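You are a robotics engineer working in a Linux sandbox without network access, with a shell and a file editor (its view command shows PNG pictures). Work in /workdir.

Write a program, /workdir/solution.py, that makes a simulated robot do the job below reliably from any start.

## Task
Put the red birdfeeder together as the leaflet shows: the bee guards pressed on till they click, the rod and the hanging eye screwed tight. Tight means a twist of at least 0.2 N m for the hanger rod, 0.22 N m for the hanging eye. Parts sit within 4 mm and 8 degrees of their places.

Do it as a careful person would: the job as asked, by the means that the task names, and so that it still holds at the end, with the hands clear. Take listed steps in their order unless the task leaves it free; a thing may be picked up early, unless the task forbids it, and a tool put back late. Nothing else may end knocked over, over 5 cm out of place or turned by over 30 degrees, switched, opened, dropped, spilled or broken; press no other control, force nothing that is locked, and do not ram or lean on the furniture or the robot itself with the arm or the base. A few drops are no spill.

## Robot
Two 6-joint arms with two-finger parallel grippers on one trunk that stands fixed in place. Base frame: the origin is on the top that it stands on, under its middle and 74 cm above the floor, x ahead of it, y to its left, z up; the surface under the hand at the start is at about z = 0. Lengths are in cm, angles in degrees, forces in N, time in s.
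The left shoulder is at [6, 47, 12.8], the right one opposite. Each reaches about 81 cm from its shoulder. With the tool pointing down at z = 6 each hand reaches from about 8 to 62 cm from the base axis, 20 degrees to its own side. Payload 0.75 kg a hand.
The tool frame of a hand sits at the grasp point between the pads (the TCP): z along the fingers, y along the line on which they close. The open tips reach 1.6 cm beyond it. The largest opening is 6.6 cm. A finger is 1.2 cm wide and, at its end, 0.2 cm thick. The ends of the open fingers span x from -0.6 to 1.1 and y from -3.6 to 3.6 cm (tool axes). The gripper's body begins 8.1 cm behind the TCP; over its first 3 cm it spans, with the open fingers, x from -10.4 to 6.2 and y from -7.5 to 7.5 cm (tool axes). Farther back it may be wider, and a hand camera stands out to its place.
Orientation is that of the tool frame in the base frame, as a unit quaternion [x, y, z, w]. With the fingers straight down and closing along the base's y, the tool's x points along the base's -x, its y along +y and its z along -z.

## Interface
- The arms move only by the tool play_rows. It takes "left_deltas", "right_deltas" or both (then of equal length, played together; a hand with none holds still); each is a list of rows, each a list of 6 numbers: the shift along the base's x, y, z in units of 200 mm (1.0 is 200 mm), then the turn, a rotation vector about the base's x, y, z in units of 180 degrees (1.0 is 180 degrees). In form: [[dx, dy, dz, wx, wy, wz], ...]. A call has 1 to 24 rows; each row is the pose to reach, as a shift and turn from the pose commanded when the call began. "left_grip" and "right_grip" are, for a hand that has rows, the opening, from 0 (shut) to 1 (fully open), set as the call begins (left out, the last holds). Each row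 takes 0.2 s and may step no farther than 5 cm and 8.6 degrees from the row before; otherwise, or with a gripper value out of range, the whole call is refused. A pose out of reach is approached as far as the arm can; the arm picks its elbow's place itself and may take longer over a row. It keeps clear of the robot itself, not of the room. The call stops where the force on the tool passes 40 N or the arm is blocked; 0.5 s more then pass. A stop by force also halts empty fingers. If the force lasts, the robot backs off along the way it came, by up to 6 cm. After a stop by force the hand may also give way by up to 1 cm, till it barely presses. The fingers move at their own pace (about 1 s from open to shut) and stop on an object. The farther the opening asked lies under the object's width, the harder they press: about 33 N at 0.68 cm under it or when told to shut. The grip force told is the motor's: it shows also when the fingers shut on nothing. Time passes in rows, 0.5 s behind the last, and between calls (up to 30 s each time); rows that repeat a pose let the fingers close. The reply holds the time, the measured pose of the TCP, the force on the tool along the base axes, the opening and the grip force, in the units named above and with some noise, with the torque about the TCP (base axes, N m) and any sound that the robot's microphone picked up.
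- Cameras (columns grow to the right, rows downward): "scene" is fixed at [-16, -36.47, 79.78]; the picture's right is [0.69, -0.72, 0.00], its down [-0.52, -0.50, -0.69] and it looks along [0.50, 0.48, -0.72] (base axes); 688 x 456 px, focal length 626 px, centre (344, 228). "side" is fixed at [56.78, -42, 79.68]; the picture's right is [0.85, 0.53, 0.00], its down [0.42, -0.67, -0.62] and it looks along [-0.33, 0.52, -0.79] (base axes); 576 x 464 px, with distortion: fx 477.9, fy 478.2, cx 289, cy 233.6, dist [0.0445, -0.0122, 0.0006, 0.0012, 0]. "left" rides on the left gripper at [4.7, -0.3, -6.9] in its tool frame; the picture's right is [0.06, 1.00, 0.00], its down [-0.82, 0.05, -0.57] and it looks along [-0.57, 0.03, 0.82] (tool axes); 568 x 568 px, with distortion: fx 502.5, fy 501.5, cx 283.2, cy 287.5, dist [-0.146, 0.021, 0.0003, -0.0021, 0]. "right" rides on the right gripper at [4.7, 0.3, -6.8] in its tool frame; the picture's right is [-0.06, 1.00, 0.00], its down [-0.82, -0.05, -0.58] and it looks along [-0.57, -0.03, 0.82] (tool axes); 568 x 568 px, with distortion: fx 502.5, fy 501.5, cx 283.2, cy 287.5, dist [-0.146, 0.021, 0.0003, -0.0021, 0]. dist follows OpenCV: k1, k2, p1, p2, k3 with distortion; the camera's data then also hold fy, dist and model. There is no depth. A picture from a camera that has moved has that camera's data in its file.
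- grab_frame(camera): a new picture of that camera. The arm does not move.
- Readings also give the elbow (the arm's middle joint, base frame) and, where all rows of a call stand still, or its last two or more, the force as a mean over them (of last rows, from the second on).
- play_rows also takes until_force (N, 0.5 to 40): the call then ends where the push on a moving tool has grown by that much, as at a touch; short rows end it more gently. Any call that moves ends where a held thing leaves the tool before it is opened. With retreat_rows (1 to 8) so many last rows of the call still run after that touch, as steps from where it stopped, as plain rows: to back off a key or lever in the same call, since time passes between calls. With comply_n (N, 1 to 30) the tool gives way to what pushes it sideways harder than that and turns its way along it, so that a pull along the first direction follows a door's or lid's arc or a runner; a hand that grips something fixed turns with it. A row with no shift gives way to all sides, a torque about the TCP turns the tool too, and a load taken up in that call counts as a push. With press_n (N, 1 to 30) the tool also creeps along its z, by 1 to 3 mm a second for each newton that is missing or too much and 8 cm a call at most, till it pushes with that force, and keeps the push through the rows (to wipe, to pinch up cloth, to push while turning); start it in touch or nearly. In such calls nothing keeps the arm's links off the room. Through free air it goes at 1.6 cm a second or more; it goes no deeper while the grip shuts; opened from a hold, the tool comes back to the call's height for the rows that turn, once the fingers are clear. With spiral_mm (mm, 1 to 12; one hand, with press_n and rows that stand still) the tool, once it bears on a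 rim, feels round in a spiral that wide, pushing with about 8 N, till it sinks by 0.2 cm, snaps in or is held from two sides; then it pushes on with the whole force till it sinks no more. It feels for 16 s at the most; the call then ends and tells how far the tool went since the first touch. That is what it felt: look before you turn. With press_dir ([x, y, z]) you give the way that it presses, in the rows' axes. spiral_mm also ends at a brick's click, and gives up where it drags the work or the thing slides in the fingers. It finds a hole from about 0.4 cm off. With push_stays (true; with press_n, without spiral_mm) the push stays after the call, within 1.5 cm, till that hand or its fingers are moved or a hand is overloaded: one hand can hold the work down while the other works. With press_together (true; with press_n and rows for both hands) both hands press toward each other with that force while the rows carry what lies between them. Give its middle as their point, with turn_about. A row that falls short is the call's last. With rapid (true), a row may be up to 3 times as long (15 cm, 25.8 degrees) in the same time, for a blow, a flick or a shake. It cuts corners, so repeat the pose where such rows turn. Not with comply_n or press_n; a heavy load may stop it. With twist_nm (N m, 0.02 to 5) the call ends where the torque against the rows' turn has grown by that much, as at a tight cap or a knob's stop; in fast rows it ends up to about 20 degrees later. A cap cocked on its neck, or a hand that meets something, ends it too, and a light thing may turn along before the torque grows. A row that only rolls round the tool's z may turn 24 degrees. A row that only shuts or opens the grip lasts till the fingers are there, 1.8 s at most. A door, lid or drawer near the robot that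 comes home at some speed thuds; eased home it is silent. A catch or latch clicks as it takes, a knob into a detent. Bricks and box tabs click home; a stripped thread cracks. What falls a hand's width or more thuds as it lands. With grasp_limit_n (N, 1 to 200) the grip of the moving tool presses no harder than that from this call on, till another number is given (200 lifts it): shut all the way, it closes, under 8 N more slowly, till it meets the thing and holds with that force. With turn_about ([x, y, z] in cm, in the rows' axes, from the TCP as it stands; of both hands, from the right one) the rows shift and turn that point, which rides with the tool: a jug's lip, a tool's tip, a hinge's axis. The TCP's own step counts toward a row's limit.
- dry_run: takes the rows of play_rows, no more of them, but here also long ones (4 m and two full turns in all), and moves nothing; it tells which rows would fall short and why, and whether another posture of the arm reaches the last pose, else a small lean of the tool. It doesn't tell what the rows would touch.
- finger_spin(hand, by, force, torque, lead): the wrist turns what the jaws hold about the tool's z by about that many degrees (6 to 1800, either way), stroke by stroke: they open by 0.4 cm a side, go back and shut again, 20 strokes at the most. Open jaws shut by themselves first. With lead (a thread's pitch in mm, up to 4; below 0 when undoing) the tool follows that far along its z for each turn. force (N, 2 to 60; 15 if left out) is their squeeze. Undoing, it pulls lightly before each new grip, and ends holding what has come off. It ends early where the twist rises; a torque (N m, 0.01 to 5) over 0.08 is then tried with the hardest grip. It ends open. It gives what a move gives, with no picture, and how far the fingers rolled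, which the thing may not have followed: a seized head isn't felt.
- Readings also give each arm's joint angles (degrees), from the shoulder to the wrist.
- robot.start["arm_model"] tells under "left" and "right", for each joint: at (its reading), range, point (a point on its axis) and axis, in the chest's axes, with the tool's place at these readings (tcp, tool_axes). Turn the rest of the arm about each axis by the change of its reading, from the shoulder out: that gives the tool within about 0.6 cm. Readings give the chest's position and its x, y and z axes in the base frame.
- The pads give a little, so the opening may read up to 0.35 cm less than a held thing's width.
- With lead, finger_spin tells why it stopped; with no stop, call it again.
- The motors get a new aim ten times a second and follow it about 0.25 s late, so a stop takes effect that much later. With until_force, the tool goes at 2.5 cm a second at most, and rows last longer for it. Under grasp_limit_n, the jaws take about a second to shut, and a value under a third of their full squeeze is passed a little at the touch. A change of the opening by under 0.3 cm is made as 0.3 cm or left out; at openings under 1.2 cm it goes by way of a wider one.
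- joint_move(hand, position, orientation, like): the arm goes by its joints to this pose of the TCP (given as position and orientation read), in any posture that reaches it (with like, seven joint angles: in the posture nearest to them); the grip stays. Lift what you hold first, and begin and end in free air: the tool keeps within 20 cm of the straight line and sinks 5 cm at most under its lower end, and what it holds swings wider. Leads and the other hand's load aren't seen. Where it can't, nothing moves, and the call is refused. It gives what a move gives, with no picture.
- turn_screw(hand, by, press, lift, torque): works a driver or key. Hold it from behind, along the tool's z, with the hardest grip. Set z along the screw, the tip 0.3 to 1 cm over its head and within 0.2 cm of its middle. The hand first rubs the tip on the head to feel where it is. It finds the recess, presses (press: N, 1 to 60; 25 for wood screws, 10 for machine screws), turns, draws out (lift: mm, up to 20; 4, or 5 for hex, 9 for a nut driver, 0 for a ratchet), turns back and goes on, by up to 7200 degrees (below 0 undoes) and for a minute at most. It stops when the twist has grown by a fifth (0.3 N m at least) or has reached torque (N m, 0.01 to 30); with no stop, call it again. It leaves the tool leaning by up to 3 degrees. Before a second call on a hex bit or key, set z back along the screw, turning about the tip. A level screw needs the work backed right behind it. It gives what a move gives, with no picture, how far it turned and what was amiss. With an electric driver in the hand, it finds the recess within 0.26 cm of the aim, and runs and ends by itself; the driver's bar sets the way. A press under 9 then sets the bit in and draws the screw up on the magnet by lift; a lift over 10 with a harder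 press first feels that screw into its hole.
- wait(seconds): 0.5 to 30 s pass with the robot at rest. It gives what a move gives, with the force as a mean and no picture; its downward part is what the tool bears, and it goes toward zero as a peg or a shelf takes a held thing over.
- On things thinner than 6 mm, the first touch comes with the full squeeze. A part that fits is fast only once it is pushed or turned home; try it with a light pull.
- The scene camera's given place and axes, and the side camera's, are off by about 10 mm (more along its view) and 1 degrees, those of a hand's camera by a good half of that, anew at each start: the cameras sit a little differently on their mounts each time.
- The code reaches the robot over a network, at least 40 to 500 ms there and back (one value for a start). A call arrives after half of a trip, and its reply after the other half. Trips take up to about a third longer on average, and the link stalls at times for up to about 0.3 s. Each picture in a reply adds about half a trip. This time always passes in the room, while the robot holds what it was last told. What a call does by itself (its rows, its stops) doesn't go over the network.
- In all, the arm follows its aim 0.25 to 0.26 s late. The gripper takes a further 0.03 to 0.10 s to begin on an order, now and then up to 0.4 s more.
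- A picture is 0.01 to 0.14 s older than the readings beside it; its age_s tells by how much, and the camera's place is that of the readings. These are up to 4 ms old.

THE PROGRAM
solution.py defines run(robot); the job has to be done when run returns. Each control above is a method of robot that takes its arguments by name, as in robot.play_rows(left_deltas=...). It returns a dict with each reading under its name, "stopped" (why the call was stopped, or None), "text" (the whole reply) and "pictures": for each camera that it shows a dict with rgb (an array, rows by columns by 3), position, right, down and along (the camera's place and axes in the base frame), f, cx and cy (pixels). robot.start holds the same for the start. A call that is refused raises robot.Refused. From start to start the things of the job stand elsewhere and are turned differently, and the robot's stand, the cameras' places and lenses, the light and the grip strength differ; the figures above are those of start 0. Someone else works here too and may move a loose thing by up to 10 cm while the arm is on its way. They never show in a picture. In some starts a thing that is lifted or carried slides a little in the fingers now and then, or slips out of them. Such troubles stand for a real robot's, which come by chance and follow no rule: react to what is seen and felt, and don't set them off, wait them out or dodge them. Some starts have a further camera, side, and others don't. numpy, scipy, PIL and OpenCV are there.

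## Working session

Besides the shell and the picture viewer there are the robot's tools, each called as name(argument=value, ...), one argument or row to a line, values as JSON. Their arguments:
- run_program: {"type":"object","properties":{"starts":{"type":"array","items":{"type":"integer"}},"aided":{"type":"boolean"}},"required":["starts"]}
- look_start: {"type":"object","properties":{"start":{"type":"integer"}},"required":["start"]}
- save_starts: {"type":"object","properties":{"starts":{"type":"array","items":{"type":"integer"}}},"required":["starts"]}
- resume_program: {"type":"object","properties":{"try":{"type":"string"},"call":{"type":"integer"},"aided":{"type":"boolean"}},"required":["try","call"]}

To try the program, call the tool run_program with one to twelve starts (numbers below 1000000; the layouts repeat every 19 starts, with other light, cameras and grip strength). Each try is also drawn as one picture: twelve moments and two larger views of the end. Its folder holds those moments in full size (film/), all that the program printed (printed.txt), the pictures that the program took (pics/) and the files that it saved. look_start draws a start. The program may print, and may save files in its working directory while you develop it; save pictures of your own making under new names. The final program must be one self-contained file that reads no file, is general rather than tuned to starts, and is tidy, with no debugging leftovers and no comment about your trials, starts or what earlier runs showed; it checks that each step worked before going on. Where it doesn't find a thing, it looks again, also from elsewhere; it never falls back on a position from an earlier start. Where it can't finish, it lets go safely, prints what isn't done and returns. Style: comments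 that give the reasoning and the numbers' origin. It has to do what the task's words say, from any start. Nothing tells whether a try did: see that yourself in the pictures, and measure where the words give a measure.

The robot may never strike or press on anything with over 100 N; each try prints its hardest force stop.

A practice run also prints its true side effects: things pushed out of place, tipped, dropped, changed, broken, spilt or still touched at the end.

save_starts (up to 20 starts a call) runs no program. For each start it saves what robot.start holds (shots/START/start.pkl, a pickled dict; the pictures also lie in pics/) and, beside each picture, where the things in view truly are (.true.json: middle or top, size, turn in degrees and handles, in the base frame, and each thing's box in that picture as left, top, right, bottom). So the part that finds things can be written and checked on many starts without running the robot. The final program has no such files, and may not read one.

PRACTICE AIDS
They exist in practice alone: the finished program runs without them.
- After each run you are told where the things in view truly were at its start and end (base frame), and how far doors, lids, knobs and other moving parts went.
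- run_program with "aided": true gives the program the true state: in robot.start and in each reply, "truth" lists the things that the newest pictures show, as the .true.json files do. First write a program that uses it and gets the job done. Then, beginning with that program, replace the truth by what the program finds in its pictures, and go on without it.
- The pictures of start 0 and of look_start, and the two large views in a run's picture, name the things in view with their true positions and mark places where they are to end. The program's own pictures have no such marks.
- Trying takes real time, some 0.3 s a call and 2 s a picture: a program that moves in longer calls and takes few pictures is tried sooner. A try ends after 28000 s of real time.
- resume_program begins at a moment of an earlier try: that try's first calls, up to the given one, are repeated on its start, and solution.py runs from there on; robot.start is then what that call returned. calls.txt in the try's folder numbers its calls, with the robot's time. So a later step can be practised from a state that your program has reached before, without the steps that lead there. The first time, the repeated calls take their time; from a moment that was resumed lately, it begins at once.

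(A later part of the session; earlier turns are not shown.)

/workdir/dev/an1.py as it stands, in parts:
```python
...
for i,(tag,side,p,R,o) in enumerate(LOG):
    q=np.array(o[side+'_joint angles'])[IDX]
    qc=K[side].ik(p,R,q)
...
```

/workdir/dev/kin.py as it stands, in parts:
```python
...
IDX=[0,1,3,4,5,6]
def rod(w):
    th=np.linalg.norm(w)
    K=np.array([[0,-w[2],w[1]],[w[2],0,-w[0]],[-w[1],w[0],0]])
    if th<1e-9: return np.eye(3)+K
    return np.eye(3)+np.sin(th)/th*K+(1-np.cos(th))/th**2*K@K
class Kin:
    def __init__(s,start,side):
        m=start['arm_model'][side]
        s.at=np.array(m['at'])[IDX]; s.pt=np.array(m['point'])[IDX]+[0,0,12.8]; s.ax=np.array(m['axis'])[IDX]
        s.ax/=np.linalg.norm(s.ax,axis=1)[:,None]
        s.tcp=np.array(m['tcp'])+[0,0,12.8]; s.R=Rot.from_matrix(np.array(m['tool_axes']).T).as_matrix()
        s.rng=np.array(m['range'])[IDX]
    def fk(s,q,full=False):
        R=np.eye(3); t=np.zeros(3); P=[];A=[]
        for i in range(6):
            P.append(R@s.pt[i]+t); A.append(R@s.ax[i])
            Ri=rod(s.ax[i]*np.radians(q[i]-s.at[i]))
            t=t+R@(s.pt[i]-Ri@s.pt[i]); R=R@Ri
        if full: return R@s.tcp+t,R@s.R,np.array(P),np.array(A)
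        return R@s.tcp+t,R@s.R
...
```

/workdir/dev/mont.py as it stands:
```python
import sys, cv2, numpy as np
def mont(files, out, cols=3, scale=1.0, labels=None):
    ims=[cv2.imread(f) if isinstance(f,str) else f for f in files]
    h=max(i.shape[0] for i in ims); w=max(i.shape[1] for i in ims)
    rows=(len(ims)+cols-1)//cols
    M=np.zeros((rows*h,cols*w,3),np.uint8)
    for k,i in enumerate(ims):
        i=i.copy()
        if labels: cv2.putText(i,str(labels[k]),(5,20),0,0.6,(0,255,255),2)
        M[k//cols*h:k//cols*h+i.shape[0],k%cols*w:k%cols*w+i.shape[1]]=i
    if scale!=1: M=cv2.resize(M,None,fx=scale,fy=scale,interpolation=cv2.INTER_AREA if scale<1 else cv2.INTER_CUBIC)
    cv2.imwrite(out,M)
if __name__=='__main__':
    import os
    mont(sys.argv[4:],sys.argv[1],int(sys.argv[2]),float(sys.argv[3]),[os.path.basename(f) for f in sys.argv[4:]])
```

run_program(
  starts=[0,4,7],
  aided=true,
)

```text
start 0: the program ran to its end; ended at 130 s after 103 calls; force stops 0; side effects: none; picture: runs/005_start0/film.png
truly, at the start (base frame, cm): nectar dish middle [28.1, 19.8, 3.4], turned -5.0 degrees; feeder cover middle [35.0, 43.7, 1.5], turned 90.0 degrees; feeder flower middle [19.9, 4.1, 0.7], turned -106.0 degrees; feeder flower middle [53.5, -11.8, 0.7], turned -121.0 degrees; feeder flower middle [40.1, -12.5, 0.7], turned -47.0 degrees; feeder flower middle [46.6, -3.1, 0.7], turned -19.0 degrees; feeder flower middle [38.8, -5.3, 0.7], turned -101.0 degrees; ant moat middle [51.4, 45.4, 1.3], turned 118.0 degrees; bee guard middle [31.4, 5.7, 0.9], turned -106.0 degrees; bee guard middle [18.1, -3.0, 0.9], turned -1.0 degrees; bee guard middle [26.8, -13.6, 0.9], turned -170.0 degrees; bee guard middle [42.7, -19.5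, 0.9], turned 169.0 degrees; bee guard middle [32.5, -10.8, 0.9], turned -152.0 degrees; hanger rod middle [46.8, 28.6, 5.5], turned 54.0 degrees; hanging eye middle [39.7, 3.8, 1.2], turned 116.0 degrees; foam sieve middle [24.0, -28.0, 1.4], turned -90.0 degrees
truly, at the end (base frame, cm): nectar dish middle [28.1, 19.8, 3.4], turned -5.0 degrees; feeder cover middle [35.0, 43.7, 1.5], turned 90.0 degrees; feeder flower middle [19.9, 4.1, 0.7], turned -106.0 degrees; feeder flower middle [53.5, -11.8, 0.7], turned -121.0 degrees; feeder flower middle [40.1, -12.5, 0.7], turned -47.0 degrees; feeder flower middle [46.6, -3.1, 0.7], turned -19.0 degrees; feeder flower middle [38.8, -5.3, 0.7], turned -101.0 degrees; ant moat middle [51.4, 45.4, 1.3], turned 118.0 degrees; bee guard middle [31.4, 5.7, 0.9], turned -106.0 degrees; bee guard middle [18.1, -3.0, 0.9], turned -1.0 degrees; bee guard middle [26.8, -13.6, 0.9], turned -170.0 degrees; bee guard middle [42.7, -19.5, 0.9], turned 169.0 degrees; bee guard middle [32.5, -10.8, 0.9], turned -152.0 degrees; hanger rod middle [46.8, 28.6, 5.5], turned 54.0 degrees; hanging eye middle [39.7, 3.8, 1.2], turned 116.0 degrees; juice beaker middle [24.0, -37.5, 3.5], turned -90.0 degrees
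snap 1.8836116790771484
snap 2.119514226913452
snap 1.6076993942260742
snap 2.167882204055786
snap 1.610658884048462
snap 1.8371946811676025
snap 2.1121153831481934
snap 1.4620356559753418
snap 1.654623031616211
snap 2.407996892929077
snap 1.7273797988891602
snap 1.9684178829193115
snap 1.461803674697876
snap 1.4939556121826172
snap 2.4541311264038086
snap 1.8975834846496582
snap 1.8323736190795898
snap 2.196550130844116
snap 1.715050220489502
snap 2.281702756881714
snap 1.8172452449798584
snap 2.3236143589019775
snap 1.4681668281555176
snap 1.8465640544891357
snap 2.080669641494751
snap 1.4547245502471924
snap 1.5515928268432617
snap 1.7064297199249268
snap 1.61391282081604
snap 2.088623285293579
snap 1.5510454177856445
snap 1.8351447582244873
snap 1.4320969581604004
snap 1.6216850280761719
snap 1.763904094696045
snap 1.7117822170257568
snap 2.7712507247924805
snap 1.873356580734253
snap 1.9489786624908447
snap 2.4127180576324463
snap 1.9646432399749756
snap 2.107182025909424
snap 2.0123097896575928
snap 2.1707019805908203
snap 2.4718871116638184
snap 1.989711046218872
snap 1.980036735534668
snap 2.872408390045166
snap 1.841703176498413
snap 1.9013545513153076
309.0176739692688

start 4: the program ran to its end; ended at 118 s after 103 calls; force stops 0; side effects: none; picture: runs/005_start4/film.png
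truly, at the start (base frame, cm): nectar dish middle [31.3, 5.5, 3.4], turned -94.0 degrees; feeder cover middle [25.7, 30.6, 1.5], turned 74.0 degrees; feeder flower middle [25.5, -27.9, 0.7], turned -174.0 degrees; feeder flower middle [14.5, -17.7, 0.7], turned 34.0 degrees; feeder flower middle [13.6, -1.8, 0.7], turned 125.0 degrees; feeder flower middle [57.6, -23.4, 0.7], turned -17.0 degrees; feeder flower middle [48.7, -8.6, 0.7], turned -140.0 degrees; ant moat middle [48.3, 35.3, 1.3], turned 144.0 degrees; bee guard middle [33.7, -10.9, 0.9], turned -16.0 degrees; bee guard middle [16.3, -31.8, 0.9], turned 63.0 degrees; bee guard middle [30.7, -16.6, 0.9], turned -124.0 degrees; bee guard middle [33.6, -26.6, 0.9], turned 66.0 degrees; bee guard middle [46.4, -3.4, 0.9], turned -6.0 degrees; hanger rod middle [47.2, 20.8, 5.5], turned 106.0 degrees; hanging eye middle [47.1, 4.1, 1.2], turned -100.0 degrees; juicing bowl middle [39.5, -41.4, 3.1], turned -90.0 degrees
truly, at the end (base frame, cm): nectar dish middle [31.3, 5.5, 3.4], turned -94.0 degrees; feeder cover middle [25.7, 30.6, 1.5], turned 74.0 degrees; feeder flower middle [25.5, -27.9, 0.7], turned -174.0 degrees; feeder flower middle [14.5, -17.7, 0.7], turned 34.0 degrees; feeder flower middle [13.6, -1.8, 0.7], turned 125.0 degrees; feeder flower middle [57.6, -23.4, 0.7], turned -17.0 degrees; feeder flower middle [48.7, -8.6, 0.7], turned -140.0 degrees; ant moat middle [48.3, 35.3, 1.3], turned 144.0 degrees; bee guard middle [33.7, -10.9, 0.9], turned -16.0 degrees; bee guard middle [16.3, -31.8, 0.9], turned 63.0 degrees; bee guard middle [30.7, -16.6, 0.9], turned -124.0 degrees; bee guard middle [33.6, -26.6, 0.9], turned 66.0 degrees; bee guard middle [46.4, -3.4, 0.9], turned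 -6.0 degrees; hanger rod middle [47.2, 20.8, 5.5], turned 106.0 degrees; hanging eye middle [47.1, 4.1, 1.2], turned -100.0 degrees; green oval cover middle [25.0, 47.5, 1.9], turned -20.0 degrees
snap 1.6585609912872314
snap 1.820439338684082
snap 1.3106622695922852
snap 1.5809054374694824
snap 1.685068130493164
snap 1.4975428581237793
snap 1.3739583492279053
snap 1.7362995147705078
snap 1.4556536674499512
snap 1.4453151226043701
snap 2.1646695137023926
snap 1.6458120346069336
snap 1.3714275360107422
snap 1.7608020305633545
snap 1.3237414360046387
snap 1.4212913513183594
snap 2.1675212383270264
snap 1.5292234420776367
snap 1.4852147102355957
snap 1.519012212753296
snap 1.6072726249694824
snap 2.2119009494781494
snap 1.6234006881713867
snap 1.4809224605560303
snap 1.9586999416351318
snap 1.4843885898590088
snap 1.7596135139465332
snap 1.33292555809021
snap 1.7510771751403809
snap 1.425588846206665
snap 1.7915282249450684
snap 1.5085575580596924
snap 1.3632805347442627
snap 1.782911777496338
snap 1.3047749996185303
snap 1.4115288257598877
snap 1.7563083171844482
snap 1.670778512954712
snap 1.6442067623138428
snap 2.1515467166900635
snap 2.0380911827087402
snap 1.7771553993225098
snap 2.116117477416992
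snap 1.740675926208496
snap 1.8800878524780273
snap 2.4965522289276123
snap 1.7274577617645264
snap 1.6088049411773682
snap 2.3525006771087646
snap 1.7028279304504395
286.14202070236206

start 7: the program ran to its end; ended at 110 s after 103 calls; force stops 0; side effects: none; picture: runs/005_start7/film.png
truly, at the start (base frame, cm): nectar dish middle [29.7, 6.8, 3.4], turned -99.0 degrees; feeder cover middle [14.9, 29.4, 1.5], turned -18.0 degrees; feeder flower middle [11.9, -10.9, 0.7], turned -52.0 degrees; feeder flower middle [41.9, -13.5, 0.7], turned 0.0 degrees; feeder flower middle [21.2, -16.6, 0.7], turned -34.0 degrees; feeder flower middle [49.4, -19.5, 0.7], turned 101.0 degrees; feeder flower middle [34.5, -20.6, 0.7], turned -32.0 degrees; ant moat middle [57.3, 25.4, 1.3], turned 153.0 degrees; bee guard middle [18.0, -22.4, 0.9], turned 146.0 degrees; bee guard middle [45.5, 9.9, 0.9], turned -27.0 degrees; bee guard middle [36.7, -26.2, 0.9], turned -41.0 degrees; bee guard middle [40.7, -21.2, 0.9], turned -145.0 degrees; bee guard middle [15.5, -17.8, 0.9], turned -140.0 degrees; hanger rod middle [48.9, 17.8, 5.5], turned 98.0 degrees; hanging eye middle [31.1, -13.7, 1.2], turned 41.0 degrees; foam sieve middle [24.0, -38.0, 1.4], turned -90.0 degrees
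truly, at the end (base frame, cm): nectar dish middle [29.7, 6.8, 3.4], turned -99.0 degrees; feeder cover middle [14.9, 29.4, 1.5], turned -18.0 degrees; feeder flower middle [11.9, -10.9, 0.7], turned -52.0 degrees; feeder flower middle [41.9, -13.5, 0.7], turned 0.0 degrees; feeder flower middle [21.2, -16.6, 0.7], turned -34.0 degrees; feeder flower middle [49.4, -19.5, 0.7], turned 101.0 degrees; feeder flower middle [34.5, -20.6, 0.7], turned -32.0 degrees; ant moat middle [57.3, 25.4, 1.3], turned 153.0 degrees; bee guard middle [18.0, -22.4, 0.9], turned 146.0 degrees; bee guard middle [45.5, 9.9, 0.9], turned -27.0 degrees; bee guard middle [36.7, -26.2, 0.9], turned -41.0 degrees; bee guard middle [40.7, -21.2, 0.9], turned -145.0 degrees; bee guard middle [15.5, -17.8, 0.9], turned -140.0 degrees; hanger rod middle [48.9, 17.8, 5.5], turned 98.0 degrees; hanging eye middle [31.1, -13.7, 1.2], turned 41.0 degrees; foam sieve middle [24.0, -38.0, 1.4], turned -90.0 degrees
snap 1.4764204025268555
snap 1.645603895187378
snap 1.28924560546875
snap 1.326195478439331
snap 1.7274515628814697
snap 1.3657488822937012
snap 1.460359811782837
snap 1.293508529663086
snap 1.5279676914215088
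snap 1.2347917556762695
snap 1.650334358215332
snap 1.7893526554107666
snap 1.3841886520385742
snap 1.2798311710357666
snap 1.8746528625488281
snap 1.5097413063049316
snap 1.3585708141326904
snap 2.2071523666381836
snap 1.492109775543213
snap 1.586362600326538
snap 1.8207995891571045
snap 1.4338710308074951
snap 1.838449478149414
snap 1.476426124572754
snap 1.4362201690673828
snap 1.5000433921813965
snap 1.3467206954956055
snap 1.6896734237670898
snap 1.54325532913208
snap 1.8130524158477783
snap 1.4325947761535645
snap 1.2226834297180176
snap 1.6816329956054688
snap 1.2894923686981201
snap 1.4573633670806885
snap 1.3003182411193848
snap 1.6385235786437988
snap 1.195770263671875
snap 1.2521226406097412
snap 2.2438182830810547
snap 1.4993493556976318
snap 1.4251933097839355
snap 2.1442341804504395
snap 1.5924599170684814
snap 1.5578200817108154
snap 2.1922614574432373
snap 2.0596275329589844
snap 1.563368320465088
snap 2.3350939750671387
snap 1.416905164718628
274.36205768585205
```

```bash
cd /workdir; ls runs; for d in runs/00[5-9]*; do grep -v snap $d/printed.txt | cut -c1-300| tail -30; grep snap $d/printed.txt | head -3; done
```

```text
002_start1
003_start0
004_start0
005_start0
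005_start4
005_start7
309.0176739692688
snap 1.8836116790771484
snap 2.119514226913452
snap 1.6076993942260742
286.14202070236206
snap 1.6585609912872314
snap 1.820439338684082
snap 1.3106622695922852
274.36205768585205
snap 1.4764204025268555
snap 1.645603895187378
snap 1.28924560546875
```

```bash
cd /workdir
python3 - <<'E'
import sys,pickle; sys.path.insert(0,'dev')
from mont import *
st,LOG=pickle.load(open('runs/005_start4/log.pkl','rb'))
ids=[0,1,2,3,4,5,6,7,28,29,30,31]
mont([LOG[i]['pic']['rgb'][...,::-1] for i in ids],'dev/out/a.png',4,0.85,ids)
print([(LOG[i]['read'][LOG[i]['side']+'_grip_width']) for i in range(3)])
E
```

```text
[3.3, 0.0, 6.6]
```

View /workdir/dev/out/a.png

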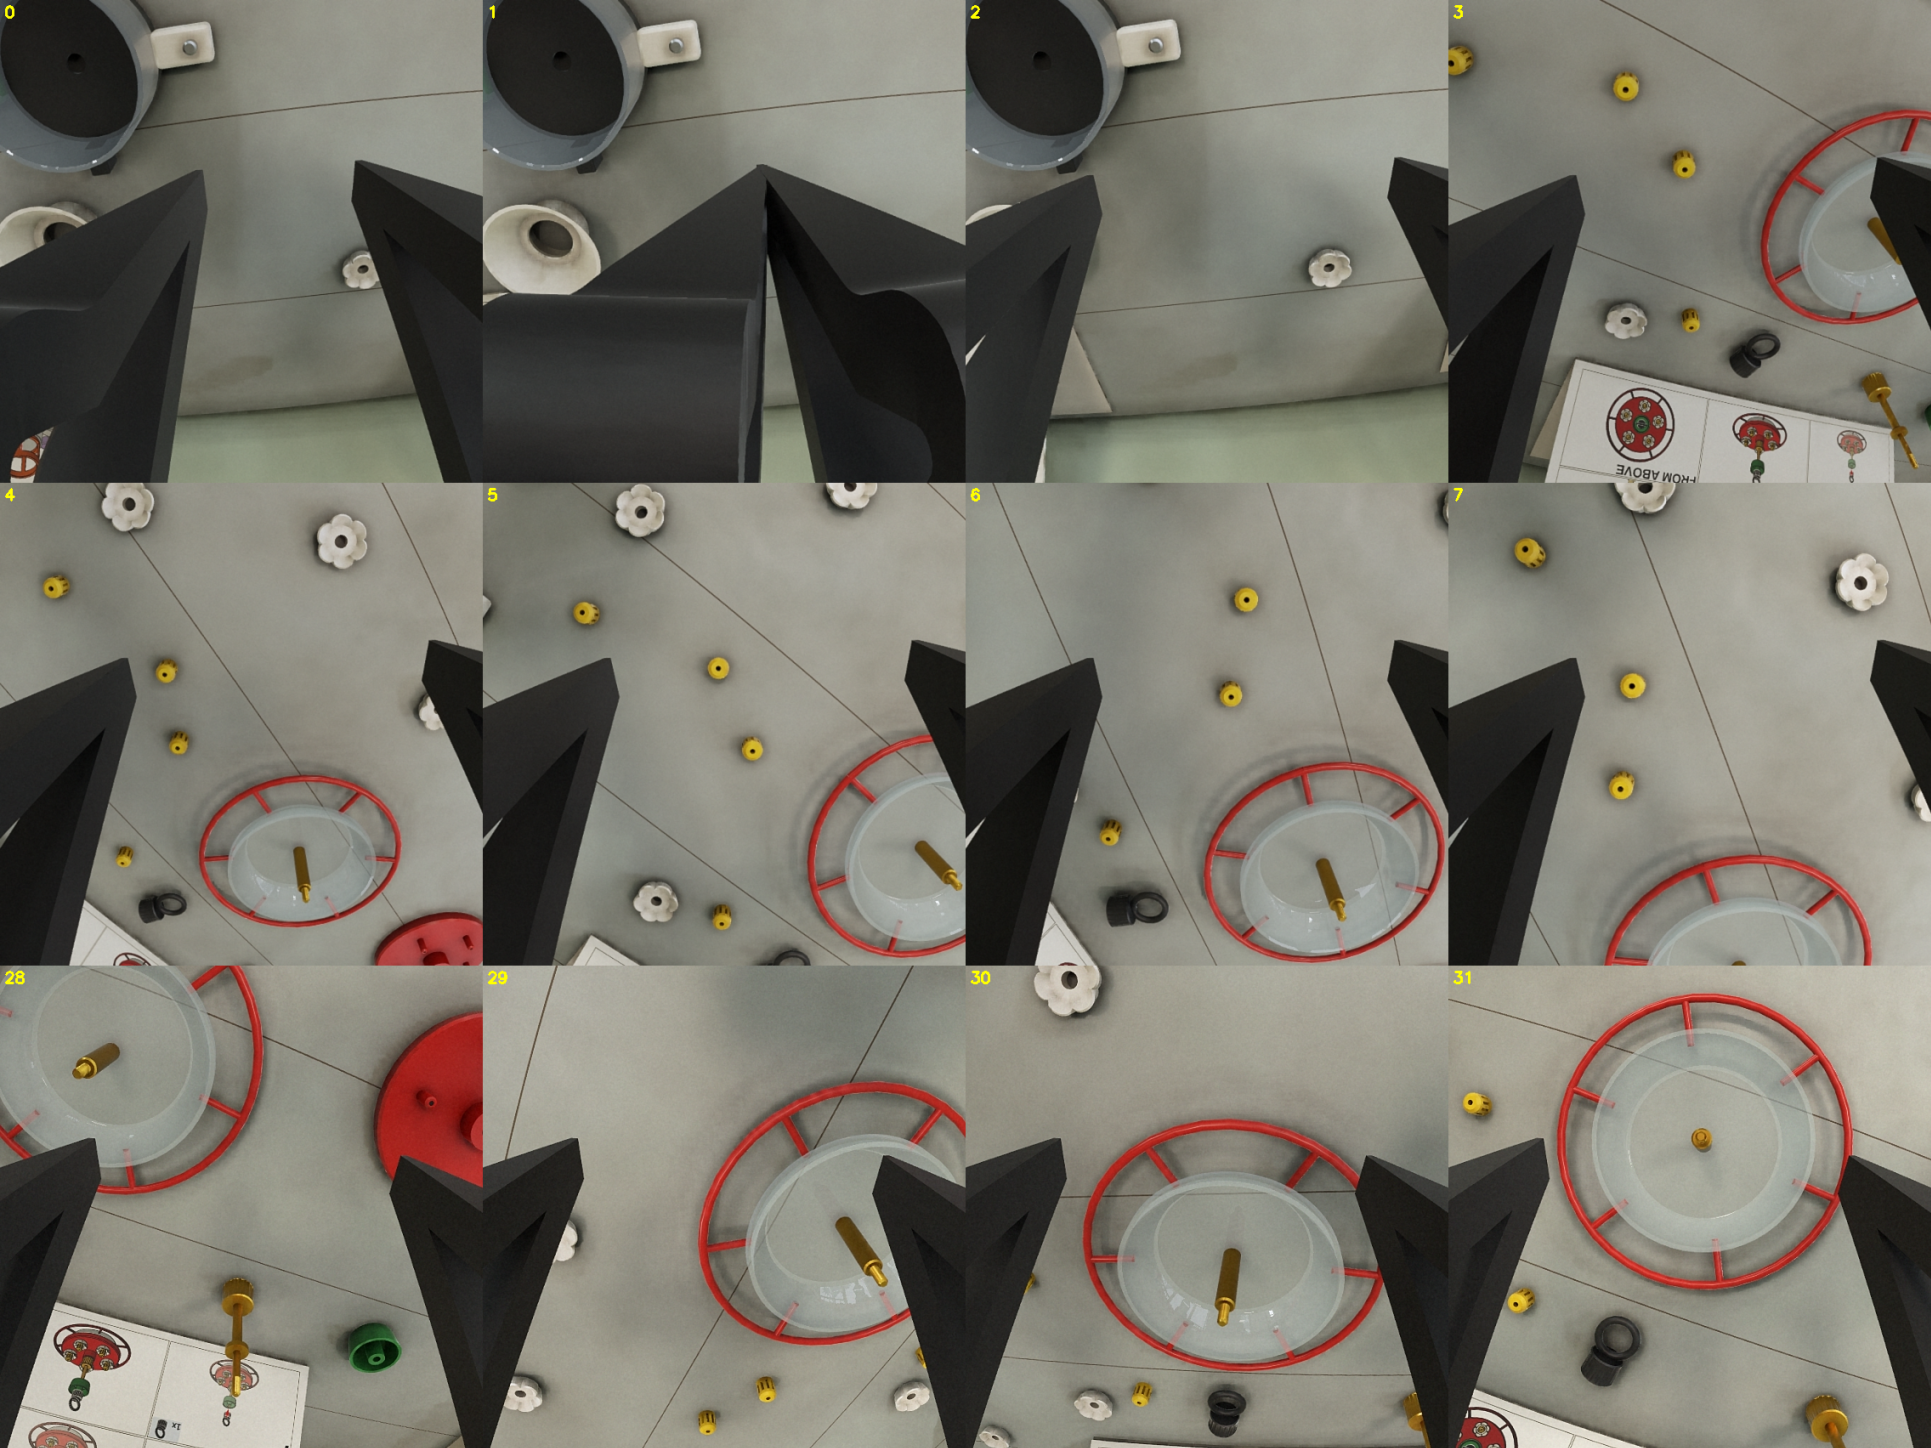

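```bash
cd /workdir; cat > dev/study.py <<'E'
import sys,pickle,cv2,numpy as np
sys.path.insert(0,'dev')
from kin import *
from scipy.optimize import least_squares
np.set_printoptions(precision=2,suppress=True,linewidth=200)
def Kd(p): return np.array([[p['f'],0,p['cx']],[0,p.get('fy',p['f']),p['cy']],[0,0,1]]),np.array(p.get('dist',np.zeros(5)),float)
def rays(p,uv):
    K,d=Kd(p); x=cv2.undistortPointsIter(np.array(uv,float).reshape(-1,1,2),K,d,None,None,(3,30,1e-9)).reshape(-1,2)
    return np.c_[x,np.ones(len(x))]
def proj(p,X):
    K,d=Kd(p); return cv2.projectPoints(np.array(X,float).reshape(-1,3),np.zeros(3),np.zeros(3),K,d)[0].reshape(-1,2)
def campose(p):
    R=Rot.from_matrix(np.c_[p['right'],p['down'],p['along']]).as_matrix(); return np.array(p['position']),R
def obs(v):
    im=v['pic']['rgb'].astype(np.float32); out=[]; ring=[]
    c,R=campose(v['pic'])
    for t in v['truth']:
        l,tp,r,b=t['box']
        if t['name'] in('bee guard','feeder flower'):
            if min(l,tp)<2 or max(r,b)>565: continue
            C=np.array(t['centre']); d=np.linalg.norm(C-c); s=502/d
            if (r-l)<0.9*t['size'][1]*s or (b-tp)<0.75*t['size'][1]*s: continue
            z=1.72 if t['name']=='bee guard' else 0.85
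            u=proj(v['pic'],(np.array([C,[C[0],C[1],z]])-c)@R); g=np.array([(l+r)/2-.5,(tp+b)/2-.5])+u[1]-u[0]
            rad=(0.33 if z>1 else 0.62)*s
            yy,xx=np.mgrid[:568,:568]
            I=im[...,0]
            for it in range(3):
                m=(xx-g[0])**2+(yy-g[1])**2<rad**2
                hi=np.percentile(I[m],75); lo=I[m].min()
                w=np.clip((hi*0.85-I)/(hi*0.25),0,1)*m
                if w.sum()<1: break
                g=np.array([(w*xx).sum(),(w*yy).sum()])/w.sum()
            if w.sum()<1 or w.sum()>0.7*m.sum(): continue
            out.append((t['name'],tuple(C[:2]),g))
        if t['name']=='nectar dish':
            red=(im[...,0]-im[...,1:].max(2))/(im[...,0]+10)>0.4
            m=np.zeros_like(red); m[tp:b+1,l:r+1]=1
            dt=cv2.distanceTransform((red&m).astype(np.uint8),cv2.DIST_L2,5)
            sk=(dt>=cv2.dilate(dt,np.ones((3,3)))-0.01)&(dt>1.4)&(dt<8)
            ring=np.argwhere(sk)[:,::-1]; ring=ring[::max(1,len(ring)//60)]
    return out,ring
if __name__=='__main__':
  for run in sys.argv[1:]:
    st,LOG=pickle.load(open(run+'/log.pkl','rb'))
    dish=[t for t in st['truth'] if t['name']=='nectar dish'][0]['centre']
    D=[]
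    for v in LOG:
        if v['tag']!='view': continue
        o,ring=obs(v); 
        D.append(dict(side=v['side'],pic={k:x for k,x in v['pic'].items() if k!='rgb'},read=v['read'],o=o,ring=ring))
    pickle.dump((st['arm_model'],dish,D),open(run+'/obs.pkl','wb'))
    print(run,[len(d['o']) for d in D])
E
python3 dev/study.py runs/005_start*
cat > dev/study2.py <<'E'
from study import *
def fit(run,side,model,verbose=False):
    am,dish,D=pickle.load(open(run+'/obs.pkl','rb'))
    D=[d for d in D if d['side']==side]
    K=Kin({'arm_model':am},side)
    lm=sorted({(n,c) for d in D for n,c,_ in d['o']})
    for d in D:
        d['c'],d['R']=campose(d['pic']); d['q']=np.array(d['read'][side+'_joint angles'])[IDX]
        p,R,P,A=K.fk(d['q'],True); d['P']=P; d['A']=A; d['tp']=p; d['tR']=R
        # gravity torques from rough masses
        ms=[(0.8,(P[1]+P[2])/2,2),(0.6,(P[2]+P[4])/2,4),(0.15,P[4],5),(1.0,p-12*R[:,2]-1.0*R[:,0],6)]
        d['tau']=np.array([sum(m*np.cross(x-P[j],[0,0,-0.098])@A[j] for m,x,k in ms if j<k) for j in range(6)])
        d['ray']=rays(d['pic'],[g for _,_,g in d['o']]) if d['o'] else np.zeros((0,3))
        d['rr']=rays(d['pic'],d['ring']) if len(d['ring']) else np.zeros((0,3))
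        d['id']=[lm.index((n,c)) for n,c,_ in d['o']]
    L0=np.array([c for n,c in lm]); isg=np.array([n=='bee guard' for n,c in lm])
    def pose(x,d):
        dq=np.radians(x[:6]*('off' in model)+x[12:18]*d['tau']*('flex' in model)+x[18:24]*np.tanh(d['tau']/0.03)*('play' in model))
        c=d['c'].copy(); R=d['R'].copy()
        c=c+R@x[6:9]; R=R@rod(np.radians(x[9:12]))
        for j in range(5,-1,-1):
            Q=rod(d['A'][j]*dq[j]); c=d['P'][j]+Q@(c-d['P'][j]); R=Q@R
        if 'base' in model:
            Q=rod(np.radians(x[27:30])); c=d['P'][0]+Q@(c-d['P'][0])+x[24:27]; R=Q@R
        return c,R
    def res(x,parts=False):
        L=np.c_[L0+x[34:].reshape(-1,2),np.where(isg,1.72,0.85+x[30])]
        r=[];r2=[]
        for d in D:
            c,R=pose(x,d)
            X=(L[d['id']]-c)@R
            r.append(((X/X[:,2:]-d['ray'])[:,:2]*502).ravel())
            w=d['rr']@R.T; t=(2.0+x[31]-c[2])/w[:,2]; Y=c+w*t[:,None]
            r2.append((np.hypot(*(Y[:,:2]-dish[:2]).T)-9.7-x[32])*502/t*0.5)
        if parts: return r,r2
        return np.concatenate(r+r2+[x[34:]/0.03,x[:6]/5,x[6:9]/0.6,x[9:12]/0.6,x[12:24]/2,x[24:30]/1,x[30:34]/2])
    x=np.zeros(34+2*len(lm))
    x=least_squares(res,x,loss='soft_l1',f_scale=2,max_nfev=25).x
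    x=least_squares(res,x,loss='cauchy',f_scale=1.5,max_nfev=25).x
    r,r2=res(x,True); a=np.concatenate(r)
    print(run,side,model,'med px',np.median(np.abs(a)).round(2),'90%',np.percentile(np.abs(a),90).round(2),'off',x[:6],'cam',x[6:12],'flex',x[12:18],'play',x[18:24],'base',x[24:30],'geo',x[30:33])
    if verbose:
        for d,e in zip(D,r):
            c,R=pose(x,d); 
            print('  ',d['q'],'tau',d['tau'][1:],'dc',c-d['c'],'dR',Rot.from_matrix(R@d['R'].T).as_rotvec(degrees=True),'res',e.reshape(-1,2).mean(0) if len(e) else '')
if __name__=='__main__':
    for run in sys.argv[1:]:
        for side in('right','left'):
            for m in (['off'],['off','flex','play']): fit(run,side,m)
E
cd dev && time python3 study2.py ../runs/005_start*
```

```text
Traceback (most recent call last):
  File "/workdir/dev/study.py", line 50, in <module>
    o,ring=obs(v);
           ~~~^^^
  File "/workdir/dev/study.py", line 18, in obs
    l,tp,r,b=t['box']
             ~^^^^^^^
KeyError: 'box'
Traceback (most recent call last):
  File "/workdir/dev/study2.py", line 49, in <module>
    for m in (['off'],['off','flex','play']): fit(run,side,m)
                                              ~~~^^^^^^^^^^^^
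  File "/workdir/dev/study2.py", line 3, in fit
    am,dish,D=pickle.load(open(run+'/obs.pkl','rb'))
                          ~~~~^^^^^^^^^^^^^^^^^^^^^
FileNotFoundError: [Errno 2] No such file or directory: '../runs/005_start0/obs.pkl'

real	0m0.376s
user	0m0.509s
sys	0m0.052s
```

```bash
cd /workdir; python3 -c "
import pickle
st,LOG=pickle.load(open('runs/005_start4/log.pkl','rb'))
print(LOG[5]['truth'][:3], len(LOG[5]['truth']))"; ls runs/005_start4/pics | head -12
```

```text
[{'name': 'nectar dish', 'centre': [31.3, 5.5, 3.4], 'size': [20.0, 20.0, 6.8], 'yaw': -94.0, 'tilt': 0, 'foot_top_z': [0.0, 6.9]}, {'name': 'feeder cover', 'centre': [25.7, 30.6, 1.5], 'size': [14.9, 14.9, 2.9], 'yaw': 74.0, 'tilt': 0, 'foot_top_z': [0.0, 2.9]}, {'name': 'feeder flower', 'centre': [25.5, -27.9, 0.7], 'size': [3.5, 3.3, 1.3], 'yaw': -174.0, 'tilt': 0, 'foot_top_z': [0.0, 1.3]}] 16
000_left.json
000_left.png
000_right.json
000_right.png
000_scene.json
000_scene.png
000_side.json
000_side.png
003_right.json
003_right.png
006_right.json
006_right.png
```

```bash
cd /workdir; python3 - <<'E'
import sys,pickle; sys.path.insert(0,'dev')
from mont import *
from study import *
tiles=[]
for run in ('0','4','7'):
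  st,LOG=pickle.load(open(f'runs/005_start{run}/log.pkl','rb'))
  for name in('feeder flower','bee guard'):
    n=0
    for v in LOG[3::3]:
        c,R=campose(v['pic'])
        for t in v['truth']:
            if t['name']==name and n<10:
                X=(np.array(t['centre'])-c)@R
                if X[2]<5 or np.abs(X[:2]/X[2]).max()>0.7: continue
                u=proj(v['pic'],X)[0]
                if u.min()<50 or u.max()>518 or (u[1]>200 and not 150<u[0]<420): continue
                u=u.astype(int)
                tiles.append(cv2.resize(v['pic']['rgb'][u[1]-50:u[1]+50,u[0]-50:u[0]+50,::-1],None,fx=2,fy=2,interpolation=cv2.INTER_CUBIC)); n+=1
    tiles+= [np.zeros((200,200,3),np.uint8)]*(10-n)
mont(tiles,'dev/out/a.png',10,1)
E
```

```text
(no output)
```

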